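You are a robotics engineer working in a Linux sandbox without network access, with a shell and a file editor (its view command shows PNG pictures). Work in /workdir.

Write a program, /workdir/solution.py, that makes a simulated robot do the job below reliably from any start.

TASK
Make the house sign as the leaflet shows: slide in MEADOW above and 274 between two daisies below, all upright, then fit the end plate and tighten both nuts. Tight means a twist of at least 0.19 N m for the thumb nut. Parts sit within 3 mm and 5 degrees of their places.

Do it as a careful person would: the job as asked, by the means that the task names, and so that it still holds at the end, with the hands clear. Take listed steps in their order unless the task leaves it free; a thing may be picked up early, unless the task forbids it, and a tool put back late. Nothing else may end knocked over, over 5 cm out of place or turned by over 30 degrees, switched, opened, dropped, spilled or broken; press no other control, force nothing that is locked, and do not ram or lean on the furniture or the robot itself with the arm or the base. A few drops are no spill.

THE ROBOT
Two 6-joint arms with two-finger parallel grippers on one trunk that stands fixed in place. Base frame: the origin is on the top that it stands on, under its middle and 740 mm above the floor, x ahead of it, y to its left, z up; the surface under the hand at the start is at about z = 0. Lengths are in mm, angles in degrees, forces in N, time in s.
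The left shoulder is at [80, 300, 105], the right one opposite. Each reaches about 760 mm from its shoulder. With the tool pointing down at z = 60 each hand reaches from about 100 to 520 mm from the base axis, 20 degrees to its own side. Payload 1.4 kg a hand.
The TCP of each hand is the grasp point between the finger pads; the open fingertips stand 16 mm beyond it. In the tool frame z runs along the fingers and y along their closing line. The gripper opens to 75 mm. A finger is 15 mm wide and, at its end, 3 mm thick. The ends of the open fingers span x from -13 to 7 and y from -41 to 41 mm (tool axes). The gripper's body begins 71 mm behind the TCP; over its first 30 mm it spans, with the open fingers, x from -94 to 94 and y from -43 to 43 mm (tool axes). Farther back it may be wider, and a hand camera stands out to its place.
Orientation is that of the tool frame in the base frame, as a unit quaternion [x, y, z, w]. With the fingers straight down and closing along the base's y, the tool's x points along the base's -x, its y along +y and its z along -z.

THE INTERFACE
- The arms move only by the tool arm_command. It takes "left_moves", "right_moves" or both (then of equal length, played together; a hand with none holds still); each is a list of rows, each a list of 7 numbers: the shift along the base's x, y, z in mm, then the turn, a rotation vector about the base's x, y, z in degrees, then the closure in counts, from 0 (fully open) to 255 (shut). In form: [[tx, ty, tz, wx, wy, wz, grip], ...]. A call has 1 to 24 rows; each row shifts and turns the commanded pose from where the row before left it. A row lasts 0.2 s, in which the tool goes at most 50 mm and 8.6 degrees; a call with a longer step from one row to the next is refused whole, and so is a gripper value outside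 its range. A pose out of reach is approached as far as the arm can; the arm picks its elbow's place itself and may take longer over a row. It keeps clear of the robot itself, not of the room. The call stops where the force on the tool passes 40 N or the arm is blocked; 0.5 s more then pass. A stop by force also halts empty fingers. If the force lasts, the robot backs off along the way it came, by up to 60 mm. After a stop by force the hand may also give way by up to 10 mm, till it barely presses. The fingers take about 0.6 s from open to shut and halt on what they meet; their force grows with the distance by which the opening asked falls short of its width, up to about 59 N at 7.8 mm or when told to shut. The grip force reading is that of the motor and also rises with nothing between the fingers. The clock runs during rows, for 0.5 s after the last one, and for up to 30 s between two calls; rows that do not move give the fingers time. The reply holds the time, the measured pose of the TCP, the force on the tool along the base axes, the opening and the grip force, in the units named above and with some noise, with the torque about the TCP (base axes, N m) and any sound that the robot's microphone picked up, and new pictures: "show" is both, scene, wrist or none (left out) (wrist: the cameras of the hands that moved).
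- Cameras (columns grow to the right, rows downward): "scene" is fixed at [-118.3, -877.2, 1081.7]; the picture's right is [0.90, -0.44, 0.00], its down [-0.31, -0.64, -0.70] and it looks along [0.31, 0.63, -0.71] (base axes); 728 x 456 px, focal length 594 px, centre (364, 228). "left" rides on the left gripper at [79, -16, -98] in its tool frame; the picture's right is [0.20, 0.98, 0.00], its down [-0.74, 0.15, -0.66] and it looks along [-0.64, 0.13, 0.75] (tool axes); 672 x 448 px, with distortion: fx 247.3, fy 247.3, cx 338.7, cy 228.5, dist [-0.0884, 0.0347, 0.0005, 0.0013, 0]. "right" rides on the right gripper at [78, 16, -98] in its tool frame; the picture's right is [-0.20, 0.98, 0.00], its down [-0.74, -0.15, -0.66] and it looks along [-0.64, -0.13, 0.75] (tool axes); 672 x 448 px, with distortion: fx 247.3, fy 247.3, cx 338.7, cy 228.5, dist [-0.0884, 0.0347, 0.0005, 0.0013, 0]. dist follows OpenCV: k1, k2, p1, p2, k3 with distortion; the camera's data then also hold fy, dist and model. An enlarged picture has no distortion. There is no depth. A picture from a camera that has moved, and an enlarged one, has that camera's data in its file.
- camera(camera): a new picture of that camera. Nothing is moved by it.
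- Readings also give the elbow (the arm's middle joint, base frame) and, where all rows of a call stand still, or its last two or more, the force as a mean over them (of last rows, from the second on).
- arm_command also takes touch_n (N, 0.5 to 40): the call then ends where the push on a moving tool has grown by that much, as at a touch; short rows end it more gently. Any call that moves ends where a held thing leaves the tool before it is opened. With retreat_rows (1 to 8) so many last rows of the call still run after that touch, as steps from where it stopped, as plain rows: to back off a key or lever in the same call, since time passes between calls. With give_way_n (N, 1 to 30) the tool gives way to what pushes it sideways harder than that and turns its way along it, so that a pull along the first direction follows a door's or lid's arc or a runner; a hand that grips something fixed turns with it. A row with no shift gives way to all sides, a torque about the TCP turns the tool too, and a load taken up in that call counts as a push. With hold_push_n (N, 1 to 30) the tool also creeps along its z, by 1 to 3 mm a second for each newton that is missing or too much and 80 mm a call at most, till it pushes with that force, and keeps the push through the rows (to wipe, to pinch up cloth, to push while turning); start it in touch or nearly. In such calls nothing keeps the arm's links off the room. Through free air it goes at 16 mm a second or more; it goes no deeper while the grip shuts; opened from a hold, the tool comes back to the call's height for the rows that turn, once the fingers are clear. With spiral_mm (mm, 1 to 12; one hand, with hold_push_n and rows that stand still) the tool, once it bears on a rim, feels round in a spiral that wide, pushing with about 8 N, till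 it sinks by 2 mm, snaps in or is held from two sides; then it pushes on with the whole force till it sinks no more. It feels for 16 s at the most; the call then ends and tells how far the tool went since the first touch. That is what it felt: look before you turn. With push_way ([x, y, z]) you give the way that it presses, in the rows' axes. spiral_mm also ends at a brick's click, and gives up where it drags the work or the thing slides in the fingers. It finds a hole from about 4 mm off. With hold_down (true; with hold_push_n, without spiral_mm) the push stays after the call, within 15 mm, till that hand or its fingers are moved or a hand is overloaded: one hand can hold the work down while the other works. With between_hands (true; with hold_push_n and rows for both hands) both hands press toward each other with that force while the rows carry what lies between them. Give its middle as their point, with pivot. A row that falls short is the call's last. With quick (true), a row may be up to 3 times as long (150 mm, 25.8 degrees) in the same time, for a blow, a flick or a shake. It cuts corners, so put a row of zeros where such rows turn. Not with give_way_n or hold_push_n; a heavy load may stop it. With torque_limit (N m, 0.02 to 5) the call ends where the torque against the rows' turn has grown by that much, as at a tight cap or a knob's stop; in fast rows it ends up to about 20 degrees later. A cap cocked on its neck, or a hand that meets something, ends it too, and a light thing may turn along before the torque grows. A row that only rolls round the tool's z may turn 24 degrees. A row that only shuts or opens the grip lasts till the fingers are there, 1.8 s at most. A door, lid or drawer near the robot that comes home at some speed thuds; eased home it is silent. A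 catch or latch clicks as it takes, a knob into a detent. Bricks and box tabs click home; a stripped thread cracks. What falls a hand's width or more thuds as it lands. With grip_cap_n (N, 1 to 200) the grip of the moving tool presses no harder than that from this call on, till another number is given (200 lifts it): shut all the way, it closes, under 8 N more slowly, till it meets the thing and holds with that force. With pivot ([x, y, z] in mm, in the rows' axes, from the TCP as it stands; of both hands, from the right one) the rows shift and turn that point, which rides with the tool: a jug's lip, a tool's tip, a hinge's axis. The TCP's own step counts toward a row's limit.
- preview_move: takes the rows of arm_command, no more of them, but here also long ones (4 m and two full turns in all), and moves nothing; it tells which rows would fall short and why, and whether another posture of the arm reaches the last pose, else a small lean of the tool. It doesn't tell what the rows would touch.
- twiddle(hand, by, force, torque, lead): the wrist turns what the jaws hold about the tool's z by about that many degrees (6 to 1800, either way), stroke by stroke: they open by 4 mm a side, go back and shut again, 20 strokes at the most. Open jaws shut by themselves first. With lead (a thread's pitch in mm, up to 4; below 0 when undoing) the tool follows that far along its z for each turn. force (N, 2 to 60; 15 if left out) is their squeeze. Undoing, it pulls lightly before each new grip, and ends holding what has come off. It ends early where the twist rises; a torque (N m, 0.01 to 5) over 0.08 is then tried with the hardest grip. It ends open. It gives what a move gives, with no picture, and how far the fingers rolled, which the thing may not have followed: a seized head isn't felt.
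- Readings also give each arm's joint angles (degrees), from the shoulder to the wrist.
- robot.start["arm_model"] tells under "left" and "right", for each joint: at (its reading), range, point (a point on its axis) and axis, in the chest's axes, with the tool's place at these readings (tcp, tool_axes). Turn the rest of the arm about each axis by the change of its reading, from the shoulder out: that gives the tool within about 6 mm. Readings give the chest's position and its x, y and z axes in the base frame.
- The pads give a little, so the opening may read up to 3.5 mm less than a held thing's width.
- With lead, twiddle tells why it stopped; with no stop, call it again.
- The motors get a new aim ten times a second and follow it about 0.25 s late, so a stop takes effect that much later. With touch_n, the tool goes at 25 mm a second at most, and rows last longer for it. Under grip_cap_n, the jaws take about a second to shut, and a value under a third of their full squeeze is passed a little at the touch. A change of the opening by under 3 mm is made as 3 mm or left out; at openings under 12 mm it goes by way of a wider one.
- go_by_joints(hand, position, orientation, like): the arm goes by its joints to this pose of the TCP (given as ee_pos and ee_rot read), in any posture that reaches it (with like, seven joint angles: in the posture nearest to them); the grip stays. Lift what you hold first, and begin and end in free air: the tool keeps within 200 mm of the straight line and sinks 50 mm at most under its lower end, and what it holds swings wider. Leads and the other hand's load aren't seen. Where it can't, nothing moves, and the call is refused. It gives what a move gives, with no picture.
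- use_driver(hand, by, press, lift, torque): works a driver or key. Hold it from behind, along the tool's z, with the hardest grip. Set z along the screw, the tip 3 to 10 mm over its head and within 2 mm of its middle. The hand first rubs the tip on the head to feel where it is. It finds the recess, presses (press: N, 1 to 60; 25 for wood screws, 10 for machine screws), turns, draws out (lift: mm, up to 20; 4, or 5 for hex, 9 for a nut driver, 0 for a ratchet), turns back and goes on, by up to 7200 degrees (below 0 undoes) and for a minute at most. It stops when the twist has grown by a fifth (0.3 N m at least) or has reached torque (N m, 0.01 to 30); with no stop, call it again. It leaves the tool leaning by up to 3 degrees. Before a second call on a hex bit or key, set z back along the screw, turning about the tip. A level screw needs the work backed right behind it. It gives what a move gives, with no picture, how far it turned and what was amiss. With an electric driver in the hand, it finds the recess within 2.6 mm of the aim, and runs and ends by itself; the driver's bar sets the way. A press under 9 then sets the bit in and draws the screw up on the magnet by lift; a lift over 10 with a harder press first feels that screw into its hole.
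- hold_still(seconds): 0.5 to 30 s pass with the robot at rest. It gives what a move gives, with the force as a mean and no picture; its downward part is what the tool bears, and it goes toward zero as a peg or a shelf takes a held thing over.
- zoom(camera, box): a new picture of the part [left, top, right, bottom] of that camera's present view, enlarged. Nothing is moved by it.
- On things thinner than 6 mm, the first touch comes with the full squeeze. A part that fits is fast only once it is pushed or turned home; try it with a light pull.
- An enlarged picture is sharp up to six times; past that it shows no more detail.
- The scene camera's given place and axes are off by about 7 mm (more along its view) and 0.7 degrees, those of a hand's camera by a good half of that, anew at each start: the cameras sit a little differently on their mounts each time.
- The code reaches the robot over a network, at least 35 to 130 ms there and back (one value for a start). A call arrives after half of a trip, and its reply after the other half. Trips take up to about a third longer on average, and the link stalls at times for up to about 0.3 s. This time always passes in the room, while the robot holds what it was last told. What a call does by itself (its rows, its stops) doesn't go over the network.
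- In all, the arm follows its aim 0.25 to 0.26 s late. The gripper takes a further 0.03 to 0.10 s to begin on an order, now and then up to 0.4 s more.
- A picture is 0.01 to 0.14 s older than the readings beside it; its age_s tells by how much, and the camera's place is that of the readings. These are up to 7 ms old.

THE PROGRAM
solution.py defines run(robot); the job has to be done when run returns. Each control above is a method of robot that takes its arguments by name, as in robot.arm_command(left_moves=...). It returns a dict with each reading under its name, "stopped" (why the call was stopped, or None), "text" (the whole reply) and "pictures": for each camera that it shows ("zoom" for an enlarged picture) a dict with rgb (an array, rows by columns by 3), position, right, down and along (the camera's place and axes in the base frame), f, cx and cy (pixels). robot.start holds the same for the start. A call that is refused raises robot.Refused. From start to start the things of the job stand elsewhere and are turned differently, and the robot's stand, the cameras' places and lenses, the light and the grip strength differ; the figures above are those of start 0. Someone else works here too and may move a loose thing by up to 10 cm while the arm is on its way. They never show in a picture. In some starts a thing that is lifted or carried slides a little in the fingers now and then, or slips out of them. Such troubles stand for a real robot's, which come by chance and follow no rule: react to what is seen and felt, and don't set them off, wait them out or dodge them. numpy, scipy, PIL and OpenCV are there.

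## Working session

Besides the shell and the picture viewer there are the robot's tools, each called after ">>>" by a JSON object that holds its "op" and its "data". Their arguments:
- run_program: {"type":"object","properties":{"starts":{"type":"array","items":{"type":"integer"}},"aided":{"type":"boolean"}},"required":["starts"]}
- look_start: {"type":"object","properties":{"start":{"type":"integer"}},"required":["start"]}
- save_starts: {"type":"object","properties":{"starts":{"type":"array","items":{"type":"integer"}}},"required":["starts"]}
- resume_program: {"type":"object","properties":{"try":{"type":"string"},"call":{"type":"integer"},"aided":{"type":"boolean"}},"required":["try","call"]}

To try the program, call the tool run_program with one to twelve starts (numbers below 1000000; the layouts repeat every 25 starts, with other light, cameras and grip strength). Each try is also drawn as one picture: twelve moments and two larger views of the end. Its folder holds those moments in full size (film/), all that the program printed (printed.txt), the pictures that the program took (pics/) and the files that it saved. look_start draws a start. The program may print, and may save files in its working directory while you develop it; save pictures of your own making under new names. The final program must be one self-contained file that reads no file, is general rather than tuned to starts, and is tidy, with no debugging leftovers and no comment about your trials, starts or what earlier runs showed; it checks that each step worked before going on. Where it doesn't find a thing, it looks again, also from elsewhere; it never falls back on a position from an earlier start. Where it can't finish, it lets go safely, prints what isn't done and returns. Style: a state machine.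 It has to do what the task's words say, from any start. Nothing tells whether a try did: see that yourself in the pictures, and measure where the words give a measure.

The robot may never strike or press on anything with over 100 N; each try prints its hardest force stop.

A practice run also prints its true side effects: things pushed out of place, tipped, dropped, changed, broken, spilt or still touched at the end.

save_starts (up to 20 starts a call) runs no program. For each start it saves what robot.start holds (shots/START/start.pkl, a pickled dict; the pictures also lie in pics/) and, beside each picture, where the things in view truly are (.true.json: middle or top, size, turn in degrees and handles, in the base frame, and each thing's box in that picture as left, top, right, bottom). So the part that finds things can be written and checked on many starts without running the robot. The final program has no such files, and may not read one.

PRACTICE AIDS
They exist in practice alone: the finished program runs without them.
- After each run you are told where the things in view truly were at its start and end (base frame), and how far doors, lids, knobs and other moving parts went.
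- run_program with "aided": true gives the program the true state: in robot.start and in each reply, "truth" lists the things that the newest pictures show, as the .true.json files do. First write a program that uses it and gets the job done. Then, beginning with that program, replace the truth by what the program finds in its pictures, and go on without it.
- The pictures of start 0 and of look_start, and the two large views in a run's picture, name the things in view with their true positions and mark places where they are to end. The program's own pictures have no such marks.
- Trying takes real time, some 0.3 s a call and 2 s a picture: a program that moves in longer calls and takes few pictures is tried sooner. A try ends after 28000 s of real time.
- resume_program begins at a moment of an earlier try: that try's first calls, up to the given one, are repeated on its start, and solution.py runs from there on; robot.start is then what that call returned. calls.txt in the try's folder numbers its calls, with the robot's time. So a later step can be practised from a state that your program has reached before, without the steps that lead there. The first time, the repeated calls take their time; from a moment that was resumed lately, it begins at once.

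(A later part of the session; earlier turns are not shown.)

```bash
cd /workdir; cat src/i_job.py
```

```text
# ---------------------------------------------------------------- the job

INWARD_VIEWS = ((-12, 0), (-25, -90), (-50, 0), (-70, 90))
OUTWARD_VIEWS = ((25, 90), (55, 0), (70, -90))
SCENE_BOXES = ([0, 0, 400, 250], [328, 0, 728, 250], [0, 206, 400, 456], [328, 206, 728, 456])
PUSH_TO = 87.0
FREE, STIFF, TIGHT = range(3)
STIFF_TWIST, TIGHT_TWIST, FULL_TWIST = 0.25, 0.27, 0.35
PATIENCE = 12


class Job(Worker):
    """The state machine. Each state is a method that returns the next state; a Setback leads to `recover`."""

    def __init__(self, robot):
        super().__init__(robot)
        self.visits, self.trouble = collections.Counter(), None
        self.mark = self.target = self.pull = None
        self.empty_places, self.turned, self.feel = [], 0, FREE

    def run(self, state):
        while state:
            self.visits[state.__name__] += 1
            if self.visits[state.__name__] > PATIENCE and state != self.choose:
                state = self.give_up
            try:
                note("--", state.__name__, self.steps and self.step.label)
                state = state()
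            except (Setback, self.robot.Refused) as trouble:
                note("SETBACK", trouble)
                self.trouble, state = trouble, self.recover

    # -- finding

    def survey(self):
        """Calibrate the cameras and the arms, and find all the parts and the room around them."""
        world, parks = self.world, self.planner.parks

        def clear_air(arm, posture):
            return self.planner.hazard(arm, posture, OPEN) < 3.5
        for arm in world.arms:
            self.go(arm, parks.setdefault(arm, lookout(arm, arm.side * arm.q[0])))
        wide, close = [world.look()], [world.look(box=part) for part in SCENE_BOXES]
        for arm in world.arms:
            whole, parts = self.scan(arm, [lookout(arm, *view) for view in INWARD_VIEWS])
            world.find_mount(arm, whole, parts)
            wide, close = wide + whole, close + parts
        world.take_in_tiles(close)
        world.draw_map(wide + close, ("frame",))
        for arm in world.arms:
            postures = [lookout(arm, *view) for view in OUTWARD_VIEWS]
            azimuths = [azimuth for azimuth in range(-10, 51, 10) if clear_air(arm, lookout(arm, azimuth))]
            parks[arm] = lookout(arm, max(azimuths)) if azimuths else parks[arm]
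            whole, parts = self.scan(arm, list(itertools.takewhile(lambda q: clear_air(arm, q), postures)))
            world.take_in_tiles(parts)
            wide, close = wide + whole, close + parts
        world.draw_map(wide + close, ("frame", "plate", "nut"))
        note("marks", *[f"{m.label}:{len(m.sightings)}" for m in world.marks], [float(parks[a][0]) for a in world.arms])
        return self.choose

    def choose(self):
        """Decide how the present step goes on."""
        if not self.steps:
            return self.finish
        if not self.world.all(self.world.frame_label):
            return self.search
        if self.stage == HELD:
            return self.carry
        if self.stage == LAID:
            return {"plate": self.check_plate, "nut": self.check_nut}.get(self.step.label, self.check_tile)
        plans = [(*self.planner.choose_grip(self.step, mark), mark) for mark in self.world.all(self.step.label)]
        if not plans:
            return self.search
        self.grip, effort, self.mark = min(plans, key=lambda plan: plan[1])
        note("grip", self.grip.arm.name, self.grip.width, self.grip.lean, effort, self.mark.pose[:3, 3])
        may_drag = not isinstance(self.mark, Perch) and (self.visits["drag"] < 3 or not np.isfinite(effort))
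        self.grip, self.pull = may_drag and self.planner.choose_drag(self.mark) or (self.grip, None)
        if self.pull is None and not np.isfinite(effort):
            self.world.retire(self.mark)
            raise Setback(f"{self.step} is out of reach")
        return self.approach

    def search(self):
        """Look for the frame or the step's thing: first where it was last, then all over the table."""
        world = self.world
        label = self.step.label if world.all(world.frame_label) else world.frame_label
        near = world.last_seen.get(label, np.mean([mark.pose for mark in world.marks] or [shift(300)], 0))
        for arm, tool, place in self.planner.vantages(near[:2, 3]):
            self.travel(arm, tool, OPEN)
            if any(self.take_in(fit) for fit in world.look_around(arm, label, place)):
                return self.choose
        self.trouble = f"the {label} is not found" if label == world.frame_label else f"{self.step} is not found"
        return self.give_up

    def take_in(self, fit):
        """Note where a thing has been found; False if it is a part of the sign, or has twice been a mistake."""
        if fit.label == self.world.frame_label:
            self.world.record(fit, 20)
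            return True
        local = inv(self.world.frame.pose) @ fit.pose
        if self.step.on_track(local):
            self.stage, self.rest = LAID, local
            return True
        fixed = inside(self.world.frame, fit.pose, 0) and local[0, 3] < -CHANNEL_END
        if (fixed or any(step.label == fit.label and step.on_track(local) for step in self.done)
                or sum(apart(fit.pose, T) < 12 for T in self.empty_places) > 1):
            return False
        self.world.record_close(fit)
        return True

    # -- fetching

    def approach(self):
        """Hover over the thing and see that it is still there."""
        mark, spread = self.mark, ASKEW if isinstance(self.mark, Perch) else NEAR
        self.travel(self.arm, hover(mark.pose) @ self.grip.hold, self.grip.gap)
        view = self.close_up(mark.pose, 30)
        fits = [fit_known(view, mark.label, mark.pose, spread)]
        if not fits[0] or fits[0].share < 0.9:
            fits += find(view, mark.label, mark.pose[:2, 3], SHAPES[mark.label].half.max() + 45, spread, mark.pose[2, 3])
        note("measure", view, fits)
        fit = min((fit for fit in fits if fit and fit.label == mark.label),
                  key=lambda fit: apart(fit.pose, mark.pose) - 20 * fit.share, default=None)
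        if not fit or not mark.matches(fit.pose, 20):
            self.world.retire(mark)
            if fit and self.take_in(fit):
                return self.choose
            self.empty_places.append(mark.pose)
            raise Blocked(f"{self.step} is not seen where it was")
        self.target = fit.pose if spread is ASKEW else levelled(fit.pose)
        self.target = self.target @ turn(2, yaw_of(mark.pose) - yaw_of(mark.facing(fit.pose)))
        note("at", untwist(inv(mark.pose) @ self.target))
        mark.add(fit)
        self.world.calibrate(1)
        return self.grasp if self.pull is None else self.drag

    def drag(self):
        """Press the shut fingertips on the thing and draw it toward the arm."""
        arm, tool = self.arm, self.target @ self.grip.hold
        pressed = shift(z=-min(6 + 3 * self.visits["drag"], 15)) @ tool
        arm.settle(shift(z=14) @ tool, within=2.5)
        path = arm.solve(shift(*np.linspace(0, self.pull, int(length(self.pull) / 10) + 2).T) @ pressed)
        arm.follow(arm.straight(pressed, pace=5), free=False)
        touched = arm.tool()
        note("pressed", self.pull, *arm.miss(tool), arm.reply[arm.name + "_wrist_force"], 180 - tilt_of(tool))
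        arm.follow(path[~np.isnan(path[:, 0])], free=False)
        note("dragged", *arm.miss(shift(*self.pull) @ tool), arm.reply[arm.name + "_wrist_force"])
        self.world.retire(self.mark)
        self.world.marks.append(Mark(self.mark.label, shift(*arm.miss(touched)[0]) @ self.target))
        self.rise(arm)
        return self.choose

    def grasp(self):
        grip, arm = self.grip, self.arm
        tool = self.target @ grip.hold
        arm.settle(shift(z=16) @ tool, within=1.6)
        if self.lower(tool, pace=6) > 2.5 and self.lower(shift(z=-1.5) @ tool, pace=3) > 6.5:
            raise Blocked("the fingers met something on the way down")
        self.pinch()
        self.world.retire(self.mark)
        self.stage = HELD
        self.rise(arm)
        return self.carry

    def carry(self):
        """Take the held thing over the frame, or over a place for a new grip."""
        in_frame, self.target = self.planner.choose_place(self.step, self.grip)
        note("to", in_frame, self.target[:3, 3], yaw_of(self.target))
        self.travel(self.arm, hover(self.world.frame.pose @ self.target if in_frame else self.target) @ self.grip.hold)
        if not self.grip.holds():
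            raise Setback(f"{self.step} has slipped")
        if not in_frame:
            return self.put_down
        return {"plate": self.lay_plate, "nut": self.set_nut}.get(self.step.label, self.lay_tile)

    def put_down(self):
        """Put the thing on the table, to take it up with a better grip."""
        grip, measured = self.grip, self.measure_hold()
        if self.lower(shift(z=max(-1, -grip.tips())) @ self.target @ grip.hold, pace=6) > 5.5 and measured:
            self.world.room.bare &= ~footprint(self.target, 40)
            raise Setback("the place on the table is taken")
        self.world.marks.append(Mark(grip.label, self.arm.tool() @ inv(grip.hold)))
        self.release(LOOSE)
        return self.choose

    def take_again(self):
        """The thing lies badly in the frame and has to be taken up once more."""
        self.world.marks.append(Perch(self.step.label, self.seen @ self.rest))
        self.stage = LOOSE
        return self.choose

    # -- tiles

    def lay_tile(self):
        """Lay the tile between the low rails in front of its channel."""
        self.line_up()
        tool = self.seen @ self.target @ self.grip.hold
        self.arm.settle(shift(z=7) @ tool)
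        if self.lower(shift(z=-1.5) @ tool, pace=3) > 7.5:
            raise Setback("something lies in front of the channel")
        self.rest = self.target
        self.release(LAID)
        return self.check_tile

    def check_tile(self):
        """See whether the tile is far enough in its channel, or else lies so that it can be slid in."""
        step, half = self.step, WIDTHS[self.step.label] / 2
        ends = shift((PUSH_TO, self.rest[0, 3] + half + 7), step.laid[1, 3], FLOOR)
        self.inspect(IN_CHANNEL if self.rest[0, 3] - half < CHANNEL_END - 8 else ASKEW, *ends)
        x, y = self.rest[:2, 3]
        if x + half < CHANNEL_END + (0.6 if step.last else -6):
            return self.advance
        askew = tilt_of(self.rest) / 7 + abs(y - step.laid[1, 3]) / 4 > 1 or abs(yaw_of(self.rest)) > 6
        if x - half > CHANNEL_END - 2 and (askew or self.visits["check_tile"] % 3 == 0):
            return self.take_again
        return self.slide_tile

    def slide_tile(self):
        """Push the tile, and those before it, along the channel with the shut fingertips."""
        arm, y, half = self.arm, self.step.laid[1, 3], WIDTHS[self.step.label] / 2

        def behind(rear, lift=0):
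            return self.seen @ shift(rear, y, FLOOR + lift) @ self.grip.hold
        rear = self.rest[0, 3] + half
        arm.follow(arm.straight(behind(rear + 7, 30)))
        arm.settle(behind(rear + 7, 10), within=1.5)
        if self.lower(behind(rear + 7), pace=5) > 4:
            raise Blocked("the fingers do not get behind the tile")
        end = PUSH_TO - min(3 * (self.visits["slide_tile"] - 1), 6)
        for stop in np.linspace(rear, end, int((rear - end) / 16) + 2)[1:]:
            arm.follow(arm.straight(behind(stop), pace=6), free=False)
            reached = stop + arm.miss(behind(stop))[0] @ self.seen[:3, 0]
            note("push", stop, self.seen[:3, :3].T @ arm.miss(behind(stop))[0], arm.reply[arm.name + "_wrist_force"])
            self.rest = shift(min(rear, reached + 4) - half, y, FLOOR)
            if reached - stop > 12:
                break
        arm.follow(arm.straight(behind(reached + 8, 1), pace=6), free=False)
        self.rise(arm)
        return self.check_tile

    # -- the end plate

    def lay_plate(self):
        """Lower the end plate over both studs."""
        self.line_up()
        place = self.seen @ self.target
        self.thread_on(shift(z=STUD_TOP - RAIL_TOP) @ place)
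        if self.lower(self.seen @ shift(0.8, 0, -2) @ self.target @ self.grip.hold, pace=3) > 9:
            raise Setback("the end plate does not go down on the studs")
        self.rest = self.target
        self.release(LAID, by=14)
        return self.check_plate

    def check_plate(self):
        """See whether the plate lies flat on the rails."""
        self.inspect(ON_STUDS)
        offset = self.rest[:3, 3] - self.step.laid[:3, 3]
        if tilt_of(self.rest) > 2.5 or length(offset[:2]) > 2.8 or offset[2] > 3:
            return self.take_again
        self.world.close_frame()
        return self.advance

    # -- nuts

    def set_nut(self):
        """Slide the nut onto the tip of its stud."""
        view = self.line_up().without([apply(self.arm.tool() @ inv(self.grip.hold), SHAPES["nut"].hull(1.2))])
        foot = self.seen @ shift(z=-STUD_TOP) @ self.target
        stud = fit_stud(view, inv(view.camera) @ foot)
        note("stud", view, [stud], stud and (inv(self.seen) @ stud.pose)[:3, 3])
        if not stud and self.visits["set_nut"] < 3:
            raise Blocked("the stud is not seen")
        self.thread_on((stud.pose if stud else foot) @ shift(z=STUD_TOP))
        self.rest, self.turned, self.feel = shift(z=-6) @ self.target, 0, FREE
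        self.release(LAID, by=12)
        return self.check_nut

    def check_nut(self):
        """See that the nut sits on its stud, and once it feels tight, that it is down on the plate."""
        self.inspect(ON_STUD)
        offset = self.rest[:3, 3] - self.step.final[:3, 3]
        if length(offset[:2]) > 7:
            return self.take_again
        if self.feel == TIGHT and (offset[2] < 3.5 or self.turned > 1800):
            return self.advance
        return self.turn_nut if self.feel == FREE else self.tighten_nut

    def around_nut(self):
        """Bring the open fingers around the nut; the arc of tool poses for turning it, and the index of this one."""
        arm = self.arm
        arc = self.planner.arc(arm, self.seen @ shift(*self.rest[:2, 3]))
        note("arc", len(arc) * ARC_STEP, arm.name, len(arc) and 180 - tilt_of(arc[0]))
        if len(arc) < 6:
            raise Blocked("there is no room to turn the nut")
        at = min(np.abs(wrap(yaw_of(arc) - yaw_of(arm.tool()))).argmin(), max(len(arc) - 9, 0))
        self.travel(arm, shift(z=28) @ arc[at], NUT_GAP)
        arm.settle(shift(z=20) @ arc[at], within=1.5)
        if self.lower(arc[at], pace=6) > 4:
            raise Blocked("the fingers do not get around the nut")
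        return arc, at

    def leave_nut(self, feel):
        self.feel, self.rest = feel, self.step.final
        self.arm.set_gap(NUT_GAP)
        self.rise(self.arm)
        return self.check_nut

    def turn_nut(self):
        """Run the nut down stroke by stroke, until the twist stops the hand."""
        arm, (arc, at), turned = self.arm, self.around_nut(), self.turned
        pressed, back = arm.solve(shift(z=-min(2 + turned // 2500, 5)) @ arc), arm.solve(arc)
        with contextlib.suppress(Resisted):
            while self.turned < turned + 2800:
                self.aim = arm, arc[0]
                arm.set_gap(NUT_GAP)
                arm.follow(back[:at + 1:2][::-1], free=False, quick=True)
                self.pinch()
                self.aim, at = (arm, arc[-1]), len(arc) - 1
                arm.follow(pressed[::-2][::-1][1:], free=False, quick=True, torque_limit=STIFF_TWIST)
                self.turned += at * ARC_STEP
                note("stroke", self.turned, arm.miss(arc[at])[0], arm.reply[arm.name + "_moment"], arm.reply[arm.name + "_wrist_force"], arm.gap)
        self.turned += np.abs(back - arm.q).max(1).argmin() * ARC_STEP
        if turned + 200 < self.turned < 2800:
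            self.visits.clear()
        return self.leave_nut(STIFF)

    def tighten_nut(self):
        """Turn on in small steps and read the twist; the fingers bite hardest once on every facet of the rim."""
        arm, (arc, at), hardest = self.arm, self.around_nut(), 0
        axis = shift(*(self.seen @ self.rest)[:3, 3])
        self.pinch()
        for angle in np.arange(3, min(46, (len(arc) - 1 - at) * ARC_STEP + 1), 3):
            arm.follow(arm.solve(axis @ turn(2, [-angle]) @ inv(axis) @ arc[at]), free=False)
            hardest = max(hardest, arm.reply[arm.name + "_moment"][2])
            note("twist", angle, arm.reply[arm.name + "_moment"], wrap(yaw_of(arm.tool()) - yaw_of(arc[at])) + angle, arm.gap)
            if hardest >= FULL_TWIST:
                break
        return self.leave_nut(TIGHT if hardest >= TIGHT_TWIST else FREE)

    # -- going on, and ending

    def advance(self):
        """The step is done."""
        self.done.append(self.steps.pop(0))
        self.stage, self.empty_places, self.turned, self.feel = LOOSE, [], 0, FREE
        self.visits.clear()
        return self.choose

    def recover(self):
        """See whether the hand still has its thing, shun a pose that did not work, and back off upward."""
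        if self.stage == HELD:
            self.arm.set_gap(0)
            if not self.grip.holds():
                self.lose(self.arm.tool())
                self.aim = None
        if isinstance(self.trouble, Blocked) and self.aim:
            self.planner.shunned.append(self.aim)
        self.aim = None
        for arm in self.world.arms:
            if not len(self.load(arm)) and 5 < arm.gap < OPEN - 2:
                arm.set_gap(min(arm.gap + 10, OPEN))
            self.rise(arm)
        return self.choose if self.world.room else self.survey

    def give_up(self):
        """Put down what is held, and tell what is not done."""
        attempt = contextlib.suppress(Setback, self.robot.Refused)
        if self.stage == HELD:
            self.grip.fits_frame = False
            with attempt:
                self.rise(self.arm)
                self.carry()
            with attempt:
                tool = self.arm.tool()
                self.lower(shift(z=-apply(tool, self.load(self.arm))[:, 2].min()) @ tool, pace=6)
            with attempt:
                self.release(LOOSE)
        print(f"Stopped, since {self.trouble or 'a step keeps failing'}. Not in place:", ", ".join(map(str, self.steps)))
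        return self.finish

    def finish(self):
        """Take both hands clear."""
        for arm, park in self.planner.parks.items():
            with contextlib.suppress(Setback, self.robot.Refused):
                if arm.gap > 5:
                    arm.set_gap(min(arm.gap + 10, OPEN))
                self.rise(arm)
                self.go(arm, park)
        if not self.steps:
            print("The sign is assembled and both nuts are tight.")


def run(robot):
    job = Job(robot)
    job.run(job.survey)
```

```bash
cd /workdir; cat src/h_work.py; cat src/g_plan.py
```

```text
# ---------------------------------------------------------------- moves and measurements that the states share

LOOKOUT = np.array([0, 5, 78, 86, 0, 0.0])
HAND_BOXES = ([0, 0, 360, 240], [312, 0, 672, 240])
LOOSE, HELD, LAID = range(3)


def lookout(arm, azimuth, roll=0):
    """A high posture; its azimuth and roll count away from the other arm."""
    return LOOKOUT + arm.side * np.array([azimuth, 0, 0, 0, 0, roll])


class Worker:
    """The robot at one step of the job, whose thing lies LOOSE, is HELD, or has been LAID in the frame.

    `seen` is the frame's pose as the working arm last saw it, and `rest` the laid thing's pose in the frame."""

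    def __init__(self, robot):
        self.robot, self.world = robot, World(robot)
        self.planner = Planner(self.world)
        self.steps, self.done, self.stage = leaflet_steps(), [], LOOSE
        self.grip = self.aim = self.seen = self.rest = None
        self.misses = 0

    @property
    def step(self):
        return self.steps[0]

    @property
    def arm(self):
        return self.grip.arm

    def load(self, arm):
        """Corners of what an arm holds, in its tool frame."""
        holds = self.stage == HELD and arm is self.arm
        return apply(inv(self.grip.hold), SHAPES[self.grip.label].hull()) if holds else NO_LOAD

    def lose(self, T):
        """The step's thing has to be sought, first around a pose."""
        self.stage, self.world.last_seen[self.step.label] = LOOSE, T

    # -- moving

    def go(self, arm, posture, gap=None):
        """Through the air to a posture; fingers that are to narrow do so first, those that are to open last."""
        arm.regain_step()
        gap = arm.gap if gap is None else gap
        if np.abs(posture - arm.q).max() > 1.5:
            if gap < arm.gap - 3:
                arm.want_gap(gap)
            arm.follow(self.planner.way(arm, posture, min(gap, arm.gap), self.load(arm)))
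            arm.regain_step()
        if abs(gap - arm.gap) > 4 and not len(self.load(arm)):
            arm.set_gap(gap)

    def travel(self, arm, tool, gap=None):
        """Park the other arm and take this one to a pose in free air."""
        self.aim = None
        for other in self.world.arms:
            if other is not arm:
                self.go(other, self.planner.parks[other])
        self.aim, posture = (arm, tool), arm.solve(tool)
        if np.isnan(posture).any():
            raise Blocked(f"a pose is beyond the {arm.name} arm's reach")
        self.go(arm, posture, gap)

    def rise(self, arm):
        """Straight up, until the fingertips and their load are clear of all the parts."""
        tool = arm.tool()
        lift = TRAVEL - apply(tool, np.vstack([hand_points(arm.gap), self.load(arm)]))[:, 2].min()
        path = arm.solve(shift(z=np.linspace(0, lift, 6)[1:]) @ tool)
        if lift > 3 and not np.isnan(path).all():
            arm.follow(path[~np.isnan(path[:, 0])], free=False)

    def lower(self, tool, pace):
        """Straight down to a pose, unless something is in the way; the height that is left."""
        arm = self.arm
        for height in np.arange(0, max(arm.miss(tool)[0][2] - 4, 1), 18)[::-1]:
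            arm.follow(arm.straight(shift(z=height) @ tool, pace), free=False)
            if arm.miss(tool)[0][2] > height + 5:
                break
        note("lowered", *arm.miss(tool), arm.reply[arm.name + "_wrist_force"])
        return arm.miss(tool)[0][2]

    def pinch(self):
        self.arm.set_gap(0)
        note("gap", self.arm.gap, self.grip.width)
        if not self.grip.holds():
            raise Setback(f"the fingers missed {self.step}")

    def release(self, stage, by=9):
        self.arm.set_gap(self.grip.width + by)
        self.stage = stage
        self.rise(self.arm)

    def thread_on(self, place):
        """Lower the held thing from a pose on the studs' tips until it has slid onto them, feeling round if it catches."""
        arm, tool = self.arm, place @ self.grip.hold
        arm.settle(shift(z=3) @ tool, within=0.6)
        note("over", *arm.miss(shift(z=3) @ tool))
        for radius in (0, 2, 3.5):
            if radius:
                angles = np.radians(np.linspace(0, 720, 23))
                reach, sway = radius * np.sin(angles / 4) ** 0.3, 8 if self.grip.label == "nut" else 1.2
                path = arm.solve(place @ shift(reach * np.cos(angles), reach * np.sin(angles), -4)
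                                 @ turn(2, sway * np.sin(1.5 * angles)) @ self.grip.hold)
                arm.follow(np.vstack([arm.q, path[~np.isnan(path[:, 0])]]), free=False)
            if self.lower(shift(z=-8) @ tool, pace=2) < 5:
                return
        raise Setback(f"{self.step} does not go onto the studs")

    # -- looking

    def scan(self, arm, postures):
        """Whole and enlarged views from postures."""
        wide, close = [], []
        for posture in postures:
            self.go(arm, posture, OPEN)
            wide.append(self.world.look(arm))
            close += [self.world.look(arm, part) for part in HAND_BOXES]
        self.go(arm, self.planner.parks[arm])
        return wide, close

    def close_up(self, T, margin):
        """An enlarged view of the step's thing at a pose."""
        return self.world.close_up(self.arm, apply(T, SHAPES[self.step.label].hull(margin)))

    def measure_hold(self):
        """Find how the thing now sits in the fingers; the view of it and of what lies below, or None."""
        grip, arm = self.grip, self.arm
        view = self.close_up(arm.tool() @ inv(grip.hold), 30 if grip.label == "nut" else 15)
        fit = fit_held(view, grip.label, grip.hold, arm.mount)
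        note("hold", view, [fit], fit and untwist(grip.hold @ arm.mount @ fit.in_camera))
        if fit:
            grip.hold = inv(arm.mount @ fit.in_camera)
            grip.fits_frame &= -0.5 < grip.tips() < grip.level + 4.5 and abs(tilt_of(grip.hold) - 180 + abs(grip.lean)) < 12
            return view

    def measure_frame(self, T):
        """Look at the frame's open end, leaving out the step's thing at the pose T and the nuts that are on."""
        world, frame = self.world, self.world.frame
        view = world.close_up(self.arm, apply(frame.pose, corners(box(40, 170, -90, 90, 0, 45))))
        others = [frame.pose @ step.final for step in self.done if step.label == "nut"]
        view = view.without([apply(place, SHAPES[self.step.label].hull(3)) for place in [T, *others]])
        fit = fit_slab(view, frame.label, inv(view.camera) @ frame.pose, STEADY, thorough=True)
        note("frame", view, [fit], fit and untwist(inv(frame.pose @ shift(131)) @ fit.pose @ shift(131)))
        if not fit or not frame.matches(fit.pose, 8):
            world.retire(frame)
        if not fit:
            raise Blocked("the frame is not seen where it was")
        self.seen = fit.pose
        world.record(fit, 8)
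        world.calibrate(1)

    def line_up(self):
        """Measure the held thing and the frame below it from one pose; the view of the thing."""
        view = self.measure_hold()
        if not view or not self.grip.fits_frame:
            self.grip.fits_frame = False
            raise (Setback if view else Blocked)(f"{self.step} does not sit well in the hand")
        self.measure_frame(self.arm.tool() @ inv(self.grip.hold))
        return view

    def inspect(self, spread, *work):
        """Measure how the thing lies in the frame, with a hand that can also get to the poses `work`."""
        label = self.step.label
        self.grip = self.planner.handler(label, levelled(self.rest), *work)
        self.travel(self.arm, hover(self.world.frame.pose @ levelled(self.rest)) @ self.grip.hold, self.grip.gap)
        self.measure_frame(self.world.frame.pose @ self.rest)
        view = self.close_up(self.seen @ self.rest, 18)
        if spread is IN_CHANNEL:
            view = view.without(apply(self.seen, corners(box(-106, 106, a - 1, b + 1, LIP_TOP - 3.5, LIP_TOP))) for a, b in LIPS)
        fit = fit_known(view, label, self.seen @ self.rest, spread)
        note("inspect", view, [fit], fit and untwist(inv(self.seen) @ fit.pose), self.arm.name, self.grip.lean)
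        if not fit:
            self.misses += 1
            if self.misses % 2 == 0:
                self.lose(self.seen @ self.rest)
            raise Blocked(f"{self.step} is not seen in the frame")
        self.rest, self.misses = inv(self.seen) @ fit.pose, 0


# ---------------------------------------------------------------- planning

TRAVEL = 54.0
LEANS = (-37, -30, -15, 0, 15, 30, 41)
REGRASP = 3.0
PAD, NO_LOAD = np.array([0, 0, 12.0]), np.zeros((0, 3))
NUT_GAP, NUT_TIPS, ARC_STEP = 39.0, RAIL_TOP + PLATE_THICK + 4, 7.5
HAND_BULK = np.vstack([grid((-94, -55, -15, 14), (-43, 0, 43), (-71,)), grid((-94, -44, 6), (-43, 43), (-110,)),
                       grid((55, 97), (-32, 32), (-80, -118)), grid((-84, -4), (-40, 40), (-165, -225))])

LINK_BULK = {2: grid((-28,), (-33, 33), (100, 170, 245)), 3: np.vstack([grid((-36, 36), (-36, 36), (0, 74)), (-88, 0, 76)])}

# The robot keeps balls (middle, radius) on a moving arm out of capsules (two ends, radius) around the rest of it.
FINGER_BALLS = np.array([(-2, 0, 8, 2), (2, 8, -30, 1), (-31, 3, -25, 6), (-81, 14, -62, 9), (-7, 12, -62, 11)])
PALM_BALLS = np.array([(-79, 23, -75, 13), (-39, 6, -86, 29), (-5, 33, -75, 2)])
CAMERA_BALLS = np.array([(89, -17, -113, 6), (86, -28, -109, 1), (37, -12, -108, 2), (-46, 0, -142, 24)])
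LINK_BALLS = {2: np.array([(-60, 0, 130, 29)]), 3: np.array([(-59, 0, 76, 31), (21, 0, 53, 25), (-7, 0, 10, 44)])}
MAST = ((-11, 0, 6, 5, 0, 26, 58), (-5, 0, 33, -1, 0, 81, 41), (3, 0, 84, -117, 0, 426, 27))
FOOT = ((-1, 92, -62, -1, -92, -62, 32), (21, 84, -61, 21, -84, -61, 31))
LIMBS = {0: (15, 23, -4, 15, -23, -4, 43), 1: (9, 0, -5, -16, 0, 262, 46), 2: (-55, 0, 0, -60, 0, 260, 60),
         6: (-20, 0, -200, 0, 0, -60, 130)}


def hand_points(gap):
    racks = grid((-88, -70), (-gap / 2 - 25, gap / 2 + 25), (-62,))
    return np.vstack([finger_hull(1, gap), finger_hull(-1, gap), racks, HAND_BULK])


def clearance(arm, links, others, gap):
    """Least distance between an arm and the rest of the robot, from the poses of both arms' links."""
    half = np.vstack([FINGER_BALLS + (0, gap / 2, 0, 0), PALM_BALLS])
    groups = {6: np.vstack([half, half * (1, -1, 1, 1), CAMERA_BALLS * (1, arm.side, 1, 1)]), **LINK_BALLS}
    middles = np.concatenate([apply(links[k], balls[:, :3]) for k, balls in groups.items()], -2)
    radii = np.concatenate([balls[:, 3] for balls in groups.values()])

    def distance(T, capsule, count=None):
        start, end = np.split(apply(T, np.reshape(capsule[:6], (2, 3))), 2, -2)
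        offsets, axis = middles[..., :count, :] - start, end - start
        along = np.clip(offsets @ np.swapaxes(axis, -1, -2) / length(axis)[..., None] ** 2, 0, 1)
        return (length(offsets - along * axis) - radii[:count]).min(-1) - capsule[6]
    feet = [shift(*np.reshape(chain[0], (-1, 4, 4))[0, :3, 3]) for chain in (links, others)]
    return np.min([distance(np.eye(4), capsule) for capsule in MAST]
                  + [distance(T, capsule) for T in feet for capsule in FOOT]
                  + [distance(others[k], capsule) for k, capsule in LIMBS.items()]
                  + [distance(links[k], LIMBS[k], len(groups[6])) for k in (0, 1)], 0)


def hover(T):
    """The pose raised so that it can be carried over all the parts."""
    return shift(z=max(TRAVEL - T[2, 3], 28)) @ T


class Step:
    """One part of the job: where it is laid in the frame, and where it ends."""

    def __init__(self, label, laid, final=None, last=False):
        self.label, self.laid, self.final, self.last = label, laid, laid if final is None else final, last

    def __str__(self):
        return {"plate": "the end plate", "nut": "a thumb nut"}.get(self.label, f"the {self.label} tile")

    def on_track(self, T):
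        """Whether a pose in the frame lies on the way from where the thing is laid to where it ends."""
        nearest = np.clip(T[:3, 3], *np.sort([self.laid[:3, 3], self.final[:3, 3]], 0))
        turned = wrap(yaw_of(T), SYMMETRY.get(self.label, 360))
        return (np.abs(T[:3, 3] - nearest) < (9, 5, 6)).all() and abs(turned) < 8


def leaflet_steps():
    steps = []
    for y, row in ((CHANNEL_Y, "MEADOW"), (-CHANNEL_Y, ("daisy", "2", "7", "4", "daisy"))):
        for k, label in enumerate(row):
            final = shift(WIDTHS[label] * (k + 0.5) - CHANNEL_END, y, FLOOR)
            steps.append(Step(label, shift(CHANNEL_END + 4.7 + WIDTHS[label] / 2, y, FLOOR), final, k == len(row) - 1))
    steps.append(Step("plate", shift(STUD_X, 0, RAIL_TOP)))
    return steps + [Step("nut", shift(STUD_X, y, STUD_TOP), shift(STUD_X, y, RAIL_TOP + PLATE_THICK))
                    for y in (STUD_Y, -STUD_Y)]


class Grip:
    """A way for one arm to hold a thing: `hold` is the tool's pose in the thing's frame.

    The steepest leans are for reaching far or into a corner; they take the thing by its near end."""

    def __init__(self, arm, label, side, lean):
        self.arm, self.label, self.lean, self.steep = arm, label, lean, abs(lean) > 30
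        across = side % 180 == 90
        sizes = {"nut": (2 * NUT_RADIUS, 0), "plate": (14, 50)}.get(label) or (WIDTHS[label], TILE_LENGTH)
        self.width, extent = sizes if across or label == "nut" else sizes[::-1]
        self.gap = min(self.width + 16, OPEN)
        off_centre = self.steep * np.sign(lean) * max(extent / 2 - 13, 0)
        self.hold = turn(2, side) @ shift(-off_centre) @ upright(0, lean) @ shift(*-PAD)
        self.level = {"nut": 4.5, "plate": PLATE_THICK + 2.5}.get(label, 2.0)
        self.hold[2, 3] += self.level - self.tips()
        self.fits_frame = (across or label == "nut") and -15 <= lean <= 30
        self.cost = 0.6 * (lean / 30) ** 2 + 0.5 * (lean < -15)

    def tips(self):
        """Height of the fingertips over the thing's underside."""
        return apply(self.hold, finger_hull(1, self.width))[:, 2].min()

    def holds(self):
        """Whether the shut fingers stand as far apart as the thing is wide."""
        return -5 < self.arm.gap - self.width < 2


class Pusher(Grip):
    """The shut fingers behind a tile: `hold` is the tool's pose from the foot of the tile's rear edge."""

    def __init__(self, arm, side, lean):
        super().__init__(arm, "M", side, lean)
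        self.width = self.gap = 0
        sections = np.vstack([finger_hull(1, 0), finger_hull(-1, 0)]).reshape(2, -1, 4, 3)
        ends = apply(self.hold, np.linspace(sections[:, 0], sections[:, 1], 17).reshape(-1, 3))
        low = ends[ends[:, 2] < TILE_THICK - 1]
        front = low[low[:, 0] < low[:, 0].min() + 0.5].mean(0)
        self.hold = shift(-front[0], -front[1], 1) @ self.hold
        overhang = front[0] - ends[ends[:, 2] < TILE_THICK + 7, 0].min()
        self.fits_frame = overhang < 6
        self.cost += 0.2 * overhang + 0.6 * (side % 180 != 90)


def grips(arms, label):
    sides = {"nut": range(0, 360, 30), "plate": (90, 270)}.get(label, range(0, 360, 90))
    return [Grip(arm, label, side, lean) for arm in arms for side in sides for lean in LEANS]


class Planner:
    """Chooses grips, places to put a thing down for a new grip, views, and ways through the air."""

    def __init__(self, world):
        self.world, self.shunned, self.parks = world, [], {}

    def hazard(self, arm, q, gap, load=NO_LOAD):
        """How badly the arm crowds the room and the robot itself, both as the motors read it and as it truly is."""
        other = next(other for other in self.world.arms if other is not arm)
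        links, park, room = arm.links(q), self.parks.get(other, other.q), self.world.room
        free = np.minimum(clearance(arm, arm.chain(q), other.chain(park), gap), clearance(arm, links, other.links(park), gap) + 10)
        cost = (np.clip(12 - free, 0, None) / 3) ** 2
        if room:
            hand = apply(links[-1], np.vstack([hand_points(gap), load]))
            limbs = [apply(links[k], bulk) for k, bulk in LINK_BULK.items()]
            cost += 0.3 * room.intrusion(hand) + (room.collision(np.concatenate([hand, *limbs], -2)) / 18) ** 2
        return cost

    def effort(self, arm, tools, gap, lift=TRAVEL):
        """How awkward it is to work at tool poses and `lift` mm over them; infinite out of reach."""
        q = arm.solve(np.stack([tools, shift(z=lift) @ tools]))
        slack = np.minimum(q - JOINT_LOW, JOINT_HIGH - q).min(0)
        cost = 2 * (np.clip(1 - slack / (10, 10, 12, 4, 10, 12), 0, None) ** 2).sum(-1) + 0.3 * (q[0, ..., 5] / 116) ** 2
        cost = np.array(cost + 0.05 * np.clip(-q[..., 1].min(0) - 10, 0, None))
        reached = ~np.isnan(cost)
        if reached.any():
            cost[reached] += self.hazard(arm, q[:, reached], gap).max(0)
        for who, T in self.shunned:
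            alike = (apart(tools, T) < 45) & (np.abs(tools - T)[..., :3, :3].max((-1, -2)) < 0.2)
            cost += 4 * alike * (who is arm)
        return np.where(np.isnan(cost), np.inf, cost)

    def crowding(self, tools, gap, mark):
        """How deep the hand would reach into the other things, with a margin."""
        points, depth = apply(tools, hand_points(gap)), 0
        for other in self.world.marks:
            if other is not mark:
                local, boxes = apply(inv(other.pose), points)[..., None, :], SHAPES[other.label].boxes
                within = np.minimum(local - boxes[:, 0] + (4, 4, 99), boxes[:, 1] - local + (4, 4, 0)).min(-1)
                depth += np.maximum(within.max((-1, -2)), 0)
        return depth

    # -- taking and laying

    def spots(self, label, own):
        """Poses on the bare table where a thing can be put down with room for the fingers."""
        radius = length(SHAPES[label].half) + 18
        places = shift(*grid(np.arange(100, 700, 25), np.arange(-700, 701, 25)).T)
        free = distance_to(~self.world.room.bare)[cells(places[:, :2, 3])] > radius
        for mark in self.world.marks:
            free &= ~inside(mark, places, radius) | (mark is own)
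        kept = []
        for place in places[free]:
            if all(apart(place, other) > 60 for other in kept):
                kept.append(place)
        return (np.reshape(kept, (-1, 1, 4, 4)) @ turn(2, np.arange(0, SYMMETRY.get(label, 360), 30))).reshape(-1, 4, 4)

    def at_frame(self, grip, places):
        """Effort of working with a grip at poses in the frame; over a nut the hand should be upright, its camera on the frame's side."""
        tools = places @ grip.hold
        cost = self.effort(grip.arm, self.world.frame.pose @ tools, min(grip.gap, grip.width + 12), 35) + grip.cost
        if grip.label == "nut":
            cost += (length((tools @ shift(-60))[..., :2, 3] - (100, 0)) / 80) ** 2 + abs(grip.lean) / 4
        return cost if grip.fits_frame else cost + np.inf

    def laying(self, step, grip):
        """Effort of laying the thing in the frame with a grip, and the best pose for it there."""
        turns = {"nut": np.arange(0, 360, 30), "plate": (0, 180)}.get(step.label, (0,))
        places = step.laid @ turn(2, np.array(turns))
        cost = self.at_frame(grip, places)
        return cost.min(), places[cost.argmin()]

    def relays(self, step, choices, direct, own):
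        """Places for a new grip, the effort that remains from each, and that which remains with each grip."""
        spots = self.spots(step.label, own)
        table = self.taking(choices, spots) + [[2 * grip.steep] for grip in choices]
        onward = direct
        for _ in range(3):
            rest = REGRASP + (table + onward[:, None]).min(0)
            onward = np.minimum(direct, (table + rest).min(1, initial=np.inf))
        return spots, rest, onward

    def taking(self, choices, places, lift=TRAVEL):
        """Effort of taking a thing at places with each of some grips."""
        return np.array([self.effort(grip.arm, places @ grip.hold, grip.gap, lift) + grip.cost for grip in choices])

    def choose_grip(self, step, mark):
        """The best grip on a thing where it lies, and the whole effort of the step with it."""
        choices = grips(self.world.arms, step.label)
        taking = self.taking(choices, mark.pose, hover(mark.pose)[2, 3] - mark.pose[2, 3])
        for k in np.flatnonzero(np.isfinite(taking)):
            taking[k] += 0.8 * self.crowding(mark.pose @ choices[k].hold, choices[k].gap, mark)
        onward = np.array([self.laying(step, grip)[0] for grip in choices])
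        if (taking + onward).min() > taking.min() + onward.min() + REGRASP:
            onward = self.relays(step, choices, onward, mark)[2]
        return choices[(taking + onward).argmin()], (taking + onward).min()

    def choose_place(self, step, grip):
        """Where to take a held thing: (True, pose in the frame) or (False, pose on the table)."""
        choices = grips(self.world.arms, step.label)
        direct = np.array([self.laying(step, choice)[0] for choice in choices])
        cost, place = self.laying(step, grip)
        if cost < direct.min() + REGRASP:
            return True, place
        spots, rest, _ = self.relays(step, choices, direct, None)
        here = self.taking([grip], spots)[0] + apart(spots, grip.arm.tool()) / 600
        total = here + np.minimum(rest, 1000)
        if not np.isfinite(min(cost, total.min(initial=np.inf))):
            raise Setback(f"there is no place to take {step} to")
        return (True, place) if cost <= total.min(initial=np.inf) else (False, spots[total.argmin()])

    def choose_drag(self, mark):
        """For a thing too far off or too cramped to grip well: the shut fingertips on its top, and a pull that frees it."""
        arms, shape, choices = self.world.arms, SHAPES[mark.label], grips(self.world.arms, mark.label)
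        taking = self.taking(choices, mark.pose).min()
        if taking < 5:
            return None
        headings, leans, rolls = grid(range(0, 360, 15), range(10, 61, 10), range(0, 360, 30)).T
        spots = apply(turn(2, headings), [(8 - shape.half.min(), 0, 0)])[:, 0]
        tops = np.max([high[2] * (np.abs(spots[:, :2]) < high[:2] + 3).all(1) for _, high in shape.boxes], 0)
        holds = shift(*spots[:, :2].T, tops) @ upright(headings, leans) @ turn(2, rolls) @ shift(-2, 0, -TIP)
        tools = mark.pose @ holds
        cost = np.array([self.effort(arm, tools, 0) for arm in arms]) + leans / 30 + self.crowding(tools, 0, mark)
        cost += np.clip(22 - apply(tools, HAND_BULK)[..., 2].min(1), 0, None) / 3
        if not cost.min() < taking:
            return None
        which, best = np.unravel_index(cost.argmin(), cost.shape)
        grip = Grip(arms[which], mark.label, 0, 0)
        grip.hold, grip.gap = holds[best], 0
        note("drag", grip.arm.name, cost.min(), headings[best] + yaw_of(mark.pose), leans[best], rolls[best])
        bearings, spans = grid(range(-105, 106, 15), range(40, 221, 20)).T
        pulls = -spans[:, None] * (mark.pose @ turn(2, headings[best] + bearings))[:, :3, 0]
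        trails = shift(*np.moveaxis(np.linspace(0, pulls, 9)[1:], -1, 0)) @ mark.pose
        cost = np.minimum(self.taking(choices, trails[-1]).min(0), 12 + apart(trails[-1], shift(*grip.arm.base)) / 50)
        cost += spans / 120 + (bearings / 100) ** 2 + self.effort(grip.arm, trails[1::2] @ grip.hold, 0).mean(0)
        cost += 3 * self.world.room.intrusion(apply(trails, shape.hull(8))).max(0)
        for other in self.world.marks:
            met = inside(other, trails, length(shape.half)) & (other is not mark)
            cost += 6 * (met.mean(0) + met[-1])
        return grip, pulls[cost.argmin()]

    # -- working on a thing in the frame

    def handler(self, label, *places):
        """The grip for looking at a thing at poses in the frame, and for pushing or turning it there."""
        arms, foot = self.world.arms, self.world.frame.pose @ shift(*places[0][:2, 3])
        arcs = {arm: len(self.arc(arm, foot)) if label == "nut" else 99 for arm in arms}
        pushers = (Pusher(arm, side, lean) for arm in arms for side in range(0, 360, 30) for lean in (-15, 0, 15, 30))

        def cost(grip):
            change = np.abs(grip.arm.solve(self.world.frame.pose @ places[0] @ grip.hold) - grip.arm.q).max()
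            return self.at_frame(grip, np.array(places)).max() + np.nan_to_num(change) / 150 + 120 / (arcs[grip.arm] + 1)
        return min((grip for grip in (pushers if label in WIDTHS else grips(arms, label)) if grip.fits_frame), key=cost)

    def arc(self, arm, foot):
        """A long clockwise run of tool poses with the fingers around the nut on a stud; they lean if that gains room."""
        choices = [Grip(arm, "nut", 0, lean) for lean in (0, 15, 30, -15)]
        holds = np.array([shift(z=NUT_TIPS - grip.level) @ grip.hold for grip in choices])
        tools = shift(*foot[:3, 3]) @ turn(2, -np.arange(0, 720, ARC_STEP)) @ holds[:, None]
        cost = self.effort(arm, tools, NUT_GAP, 0) + self.world.room.intrusion(apply(tools, hand_points(NUT_GAP)))
        runs = [(row, list(run)) for row, free in enumerate(cost < cost.min() + 2)
                for good, run in itertools.groupby(range(len(free)), key=free.item) if good]
        row, run = max(runs, key=lambda entry: min(len(entry[1]), 14) + len(entry[1]) / 50 - 2 * entry[0], default=(0, []))
        return tools[row, run]

    # -- searching and travelling

    def vantages(self, near):
        """Arms, tool poses and the places they look at: a given place from several sides, then all the table."""
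        room, places = self.world.room, grid(np.arange(60, 850, 140), np.arange(-840, 841, 140))
        places = places[(distance_to(room.table) < 30)[cells(places)] & (room.afar[cells(places)] < 150)]
        places = sorted(places, key=lambda place: length(place - near))
        yaws, leans = grid(range(0, 360, 30), (0, 20, 40)).T
        used = collections.defaultdict(float)
        for place in [near] * 2 + places[:6] + [near] + places[6:] + places:
            tools = shift(*place) @ upright(yaws, leans) @ shift(18, 0, -110)
            efforts = np.array([self.effort(arm, tools, OPEN, 0) for arm in self.world.arms])
            costs = np.where(efforts < 3.5, efforts + leans / 40 + used[tuple(place)], np.inf)
            which, best = np.unravel_index(costs.argmin(), costs.shape)
            used[tuple(place)] += 3 * (np.abs(wrap(yaws - yaws[best])) < 80)
            if np.isfinite(costs.min()):
                yield self.world.arms[which], tools[best], place

    def routes(self, arm, ends):
        """Postures to pass between two others: none, drawn in toward the arm's foot, swung aside, or raised."""
        tools, outward = arm.tool(ends), turn(2, ends[:, 0])[:, :3, 0]
        radii = ((tools[:, :3, 3] - arm.base) * outward).sum(1)
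        yield []
        for radius in (360, 280, 200):
            yield arm.solve(shift(*(outward * (radius - radii)[:, None]).T) @ tools)
        for swung in (ends + (swing, 0, 0, 0, 0, 0) for swing in (-15, 15, -30, 30)):
            yield from (swung[:1], swung[1:], swung)
        yield arm.solve(shift(z=120) @ tools)

    def way(self, arm, goal, gap, load):
        """A path to a posture that keeps the arm and its load off the table and away from tall things."""
        points, ends = np.vstack([hand_points(gap), load]), np.array([arm.q, goal])
        low = min(apply(arm.tool(ends), points)[..., 2].min(), TRAVEL)
        best = np.inf, None, None
        for route in self.routes(arm, ends):
            path = arm.sweep([q for q in route if not np.isnan(q).any()] + [goal])
            trace = arm.tool(path)
            raised = arm.solve(shift(z=np.clip(low - apply(trace, points)[..., 2].min(1), 0, None)) @ trace)
            path = np.where(np.isnan(raised), path, raised)
            risk = self.hazard(arm, path, gap, load)
            risk += np.clip(low - 6 - apply(arm.tool(path), points)[..., 2].min(1), 0, None)
            best = min(best, (risk.sum() + 0.08 * len(path), risk.max(), path), key=lambda entry: entry[0])
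            if risk.sum() < 0.5:
                break
        if best[1] > self.hazard(arm, ends, gap, load).max() + 20:
            raise Blocked(f"the {arm.name} arm has no free way")
        return best[2]
```

```bash
cd /workdir; tail -70 runs/029_start1/log.txt | cut -c1-220; for s in 4 6 7; do echo == $s; grep -n SETBACK runs/029_start$s/log.txt | cut -c1-200; done
```

```text
-- slide_tile W #330 614s
lowered [-0.4 -0.9 -0.4] 0.20 [0.7, 0.3, 0.7]
push 123.90 [11.   0.7  0.8] [2.0, -4.4, 0.5]
push 110.60 [22.7  0.5  1.7] [1.4, -6.4, 0.1]
-- check_tile W #337 620s
frame v052 0.94/552 [-0.6  0.5  0.1  0.2 -0.   0.1]
inspect v053 1.00/72 [119.2  32.6  14.9  -2.8  -0.5   9.1] left -15
-- slide_tile W #340 623s
lowered [ 0.3  0.  -1. ] 0.27 [-0.2, 0.0, 0.3]
push 122.75 [11.6  1.2  1.1] [0.5, -4.6, 0.4]
push 108.83 [24.1  1.   2.1] [0.5, -5.8, -0.9]
-- check_tile W #349 631s
frame v054 0.97/571 [-0.7  0.5  0.2  0.2  0.1  0.1]
inspect v055 0.97/71 [118.9  32.6  14.6  -3.3   8.1   9.2] left -15
-- slide_tile W #352 633s
lowered [-1.2  0.  -2. ] 0.51 [-0.5, 1.2, 0.4]
push 122.57 [11.9  0.7  1. ] [0.4, -4.2, -0.3]
push 108.71 [24.1  0.6  1.8] [1.6, -7.5, -1.4]
-- check_tile W #359 641s
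frame v056 0.94/565 [-0.9  0.7  0.3  0.   0.1  0.1]
inspect v057 1.00/71 [119.2  32.1  14.8  -2.7  -0.2  10.1] left -15
-- slide_tile W #362 643s
lowered [-0.2 -0.   0.1] 0.33 [0.3, 0.2, 0.7]
push 122.78 [11.5  0.8  1.5] [1.6, -4.1, 0.9]
push 108.85 [24.   0.7  2. ] [-2.3, -7.1, -0.9]
-- check_tile W #369 649s
frame v058 0.94/542 [-0.6  0.   0.9 -0.4  0.1  0.1]
inspect v059 1.00/72 [118.6  32.3  14.5  -2.5  -0.2  10.7] left -15
-- slide_tile W #372 652s
lowered [ 1.1 -0.4 -0.2] 0.17 [1.0, -0.4, 0.6]
push 122.31 [11.8  1.6  1.2] [1.3, -4.5, 1.2]
push 108.54 [23.7  1.6  2.2] [1.0, -7.4, 0.0]
-- check_tile W #379 658s
frame v060 0.99/554 [-0.7  0.3  0.2  0.8 -0.1  0.1]
inspect v061 0.99/73 [117.9  32.   14.6  -4.3   8.1  11. ] left -15
-- slide_tile W #382 660s
lowered [ 0.1 -0.7 -0.8] 0.11 [0.2, 0.3, 0.6]
push 121.82 [12.6  0.8  0.1] [1.2, -4.9, -0.1]
-- check_tile W #388 665s
frame v062 0.96/541 [-0.8 -0.1  0.8 -0.4  0.   0.1]
inspect v063 0.95/72 [117.8  31.6  14.6  -3.5   8.1  11.1] left -15
-- slide_tile W #391 667s
lowered [0.  0.3 0.4] 0.18 [-0.1, 0.0, 0.0]
push 121.73 [13.1 -0.5  0.4] [2.1, -4.2, 1.0]
-- check_tile W #397 672s
frame v064 0.95/550 [-0.6  0.6  0.1  0.1  0.   0. ]
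inspect v065 0.99/74 [117.6  31.4  15.1  -4.1   8.1  11.5] left -15
-- slide_tile W #400 674s
lowered [-0.8 -0.4  0.3] 0.17 [0.9, 1.0, 0.7]
push 121.61 [12.9 -0.5  0.6] [1.3, -4.2, 0.5]
-- check_tile W #406 678s
frame v066 0.93/542 [-0.7 -0.   0.6 -0.2  0.1  0.2]
inspect v067 0.97/72 [117.5  31.6  14.6  -4.    8.1  12.1] left -15
-- slide_tile W #409 681s
lowered [-1.3  0.4  0.1] 0.18 [0.1, 0.9, 1.3]
push 121.51 [13.2 -1.1  0.4] [0.4, -4.7, -2.3]
-- check_tile W #415 685s
frame v068 0.98/572 [-0.3  0.5  0.1  0.2 -0.1  0.2]
inspect v069 0.99/71 [117.4  31.2  15.5  -4.9   9.3  12.3] left -15
-- slide_tile W #418 688s
lowered [-0.8  0.8 -0.1] 0.05 [0.3, -0.2, -0.1]
push 121.41 [13.  -1.4  0.4] [0.6, -4.4, -0.2]
-- check_tile W #424 692s
frame v070 0.96/576 [-0.3  0.5  0.   0.2 -0.   0. ]
inspect v071 None None left -15
SETBACK the W tile is not seen in the frame
-- recover W #427 695s
-- choose W #427 695s
-- give_up W #427 695s
-- finish W #427 695s
== 4
== 6
420:SETBACK the right arm stopped: stopped in row 5 (right hand): the held thing left the tool; the commanded pose is now the measured one
== 7
401:SETBACK the end plate does not go down on the studs
413:SETBACK the end plate does not go onto the studs
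425:SETBACK the end plate does not go onto the studs
437:SETBACK the end plate does not go onto the studs
449:SETBACK the end plate does not go onto the studs
461:SETBACK the end plate does not go onto the studs
473:SETBACK the end plate does not go onto the studs
485:SETBACK the end plate does not go onto the studs
497:SETBACK the end plate does not go onto the studs
509:SETBACK the end plate does not go onto the studs
639:SETBACK a thumb nut is not seen where it was
649:SETBACK a thumb nut is not seen where it was
659:SETBACK a thumb nut is not seen where it was
668:SETBACK a thumb nut is not seen where it was
686:SETBACK a thumb nut is not seen where it was
693:SETBACK a thumb nut is out of reach
```

```bash
cd /workdir; grep -n "W #" runs/029_start1/log.txt | head -3; sed -n '/-- choose W/,$p' runs/029_start1/log.txt | head -70 | cut -c1-220; ls runs/029_start1/dbg | tail -30
```

```text
159:-- choose W #254 523s
161:-- approach W #254 524s
164:-- grasp W #257 527s
-- choose W #254 523s
grip left 55.00 -37 10.00 [127.8 229.7   0. ]
-- approach W #254 524s
measure v040 1.00/130
at [ 1.2 -1.1 -3.8  0.   0.   0.2]
-- grasp W #257 527s
lowered [-0.7  0.5 26.9] 1.33 [4.1, -2.5, 12.9]
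lowered [-0.8  0.7 28.5] 1.62 [4.6, -2.7, 15.2]
SETBACK the fingers met something on the way down
-- recover W #264 534s
-- choose W #266 536s
grip left 55.00 -37 14.00 [128.1 229.6   0. ]
drag right 0.52 77.11 10.00 90.00
-- approach W #266 538s
measure v041 1.00/130
at [ 1.  -2.6 -4.2  0.   0.   0. ]
-- drag W #270 545s
pressed [-13.4 -58.5  -0. ] [-0.9  0.4  5.4] 0.83 [0.9, 2.6, 5.8] 10.00
dragged [ 2.5 17.9  5.5] 4.41 [0.9, 3.6, 2.1]
-- choose W #277 551s
grip left 35.00 -30 5.42 [119.9 186.5   0. ]
-- approach W #277 552s
measure v042 0.86/112
at [ 1.5  2.1 -3.5  0.   0.  -0.3]
-- grasp W #281 559s
lowered [-1.4  1.2  3.7] 0.36 [0.7, -2.5, 5.6]
lowered [-0.9  1.4  5.2] 0.70 [-0.5, -2.9, 5.5]
gap 33.90 35.00
-- carry W #287 563s
to False [125. 125.   0.] 120.00
-- put_down W #288 568s
hold v043 1.00/80 [-0.4 -1.4 -2.  -4.6  0.  -0.2]
lowered [-0.4 -0.3 27.5] 0.74 [0.3, 3.5, 10.8]
SETBACK the place on the table is taken
-- recover W #291 571s
-- choose W #293 573s
-- carry W #293 573s
to False [200. -50.   0.] 120.00
-- put_down W #294 576s
hold v044 1.00/80 [-0.   0.   0.1 -0.   0.   0. ]
lowered [-0.1 -0.5  3.1] 0.34 [1.1, -0.7, 2.3]
-- choose W #300 582s
grip left 35.00 0 0.14 [199.8 -50.5   0. ]
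-- approach W #300 583s
measure v045 1.00/130
at [-0.   0.2 -0.2  0.   0.  -0. ]
-- grasp W #304 587s
lowered [-0.5 -0.9  0. ] 0.14 [0.0, -0.2, 4.4]
gap 33.90 35.00
-- carry W #308 590s
to True [127.4  33.2  14.4] 0.00
-- lay_tile W #309 595s
hold v046 0.90/73 [ 0.6  1.2 -3.1  2.1  0.1 -0. ]
frame v047 0.98/380 [-0.3  0.5  0.4  0.  -0.1  0.2]
lowered [-1.1  0.2 -0.6] 0.19 [-0.5, 0.6, 1.0]
-- check_tile W #317 602s
frame v048 0.96/540 [-0.4 -0.1 -0.3  0.1 -0.   0.1]
inspect v049 0.99/75 [126.2  31.3  15.   -3.   -0.9   0.6] left -15
-- slide_tile W #320 605s
lowered [ 0.4  0.6 -0.4] 0.24 [1.2, -0.1, 0.7]
push 129.53 [ 6.5  2.  -0.5] [1.8, -3.1, 0.1]
push 115.35 [18.   2.9  1.9] [0.6, -6.6, 1.0]
-- check_tile W #327 611s
frame v050 0.94/547 [-0.7 -0.   0.7 -0.4  0.1  0.1]
inspect v051 1.00/72 [119.7  32.7  14.6  -2.5  -1.1   7.9] left -15
-- slide_tile W #330 614s
lowered [-0.4 -0.9 -0.4] 0.20 [0.7, 0.3, 0.7]
push 123.90 [11.   0.7  0.8] [2.0, -4.4, 0.5]
push 110.60 [22.7  0.5  1.7] [1.4, -6.4, 0.1]
-- check_tile W #337 620s
v042_measure.jpg
v043_hold.jpg
v044_hold.jpg
v045_measure.jpg
v046_hold.jpg
v047_frame.jpg
v048_frame.jpg
v049_inspect.jpg
v050_frame.jpg
v051_inspect.jpg
v052_frame.jpg
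v053_inspect.jpg
v054_frame.jpg
v055_inspect.jpg
v056_frame.jpg
v057_inspect.jpg
v058_frame.jpg
v059_inspect.jpg
v060_frame.jpg
v061_inspect.jpg
v062_frame.jpg
v063_inspect.jpg
v064_frame.jpg
v065_inspect.jpg
v066_frame.jpg
v067_inspect.jpg
v068_frame.jpg
v069_inspect.jpg
v070_frame.jpg
v071_inspect.jpg
```

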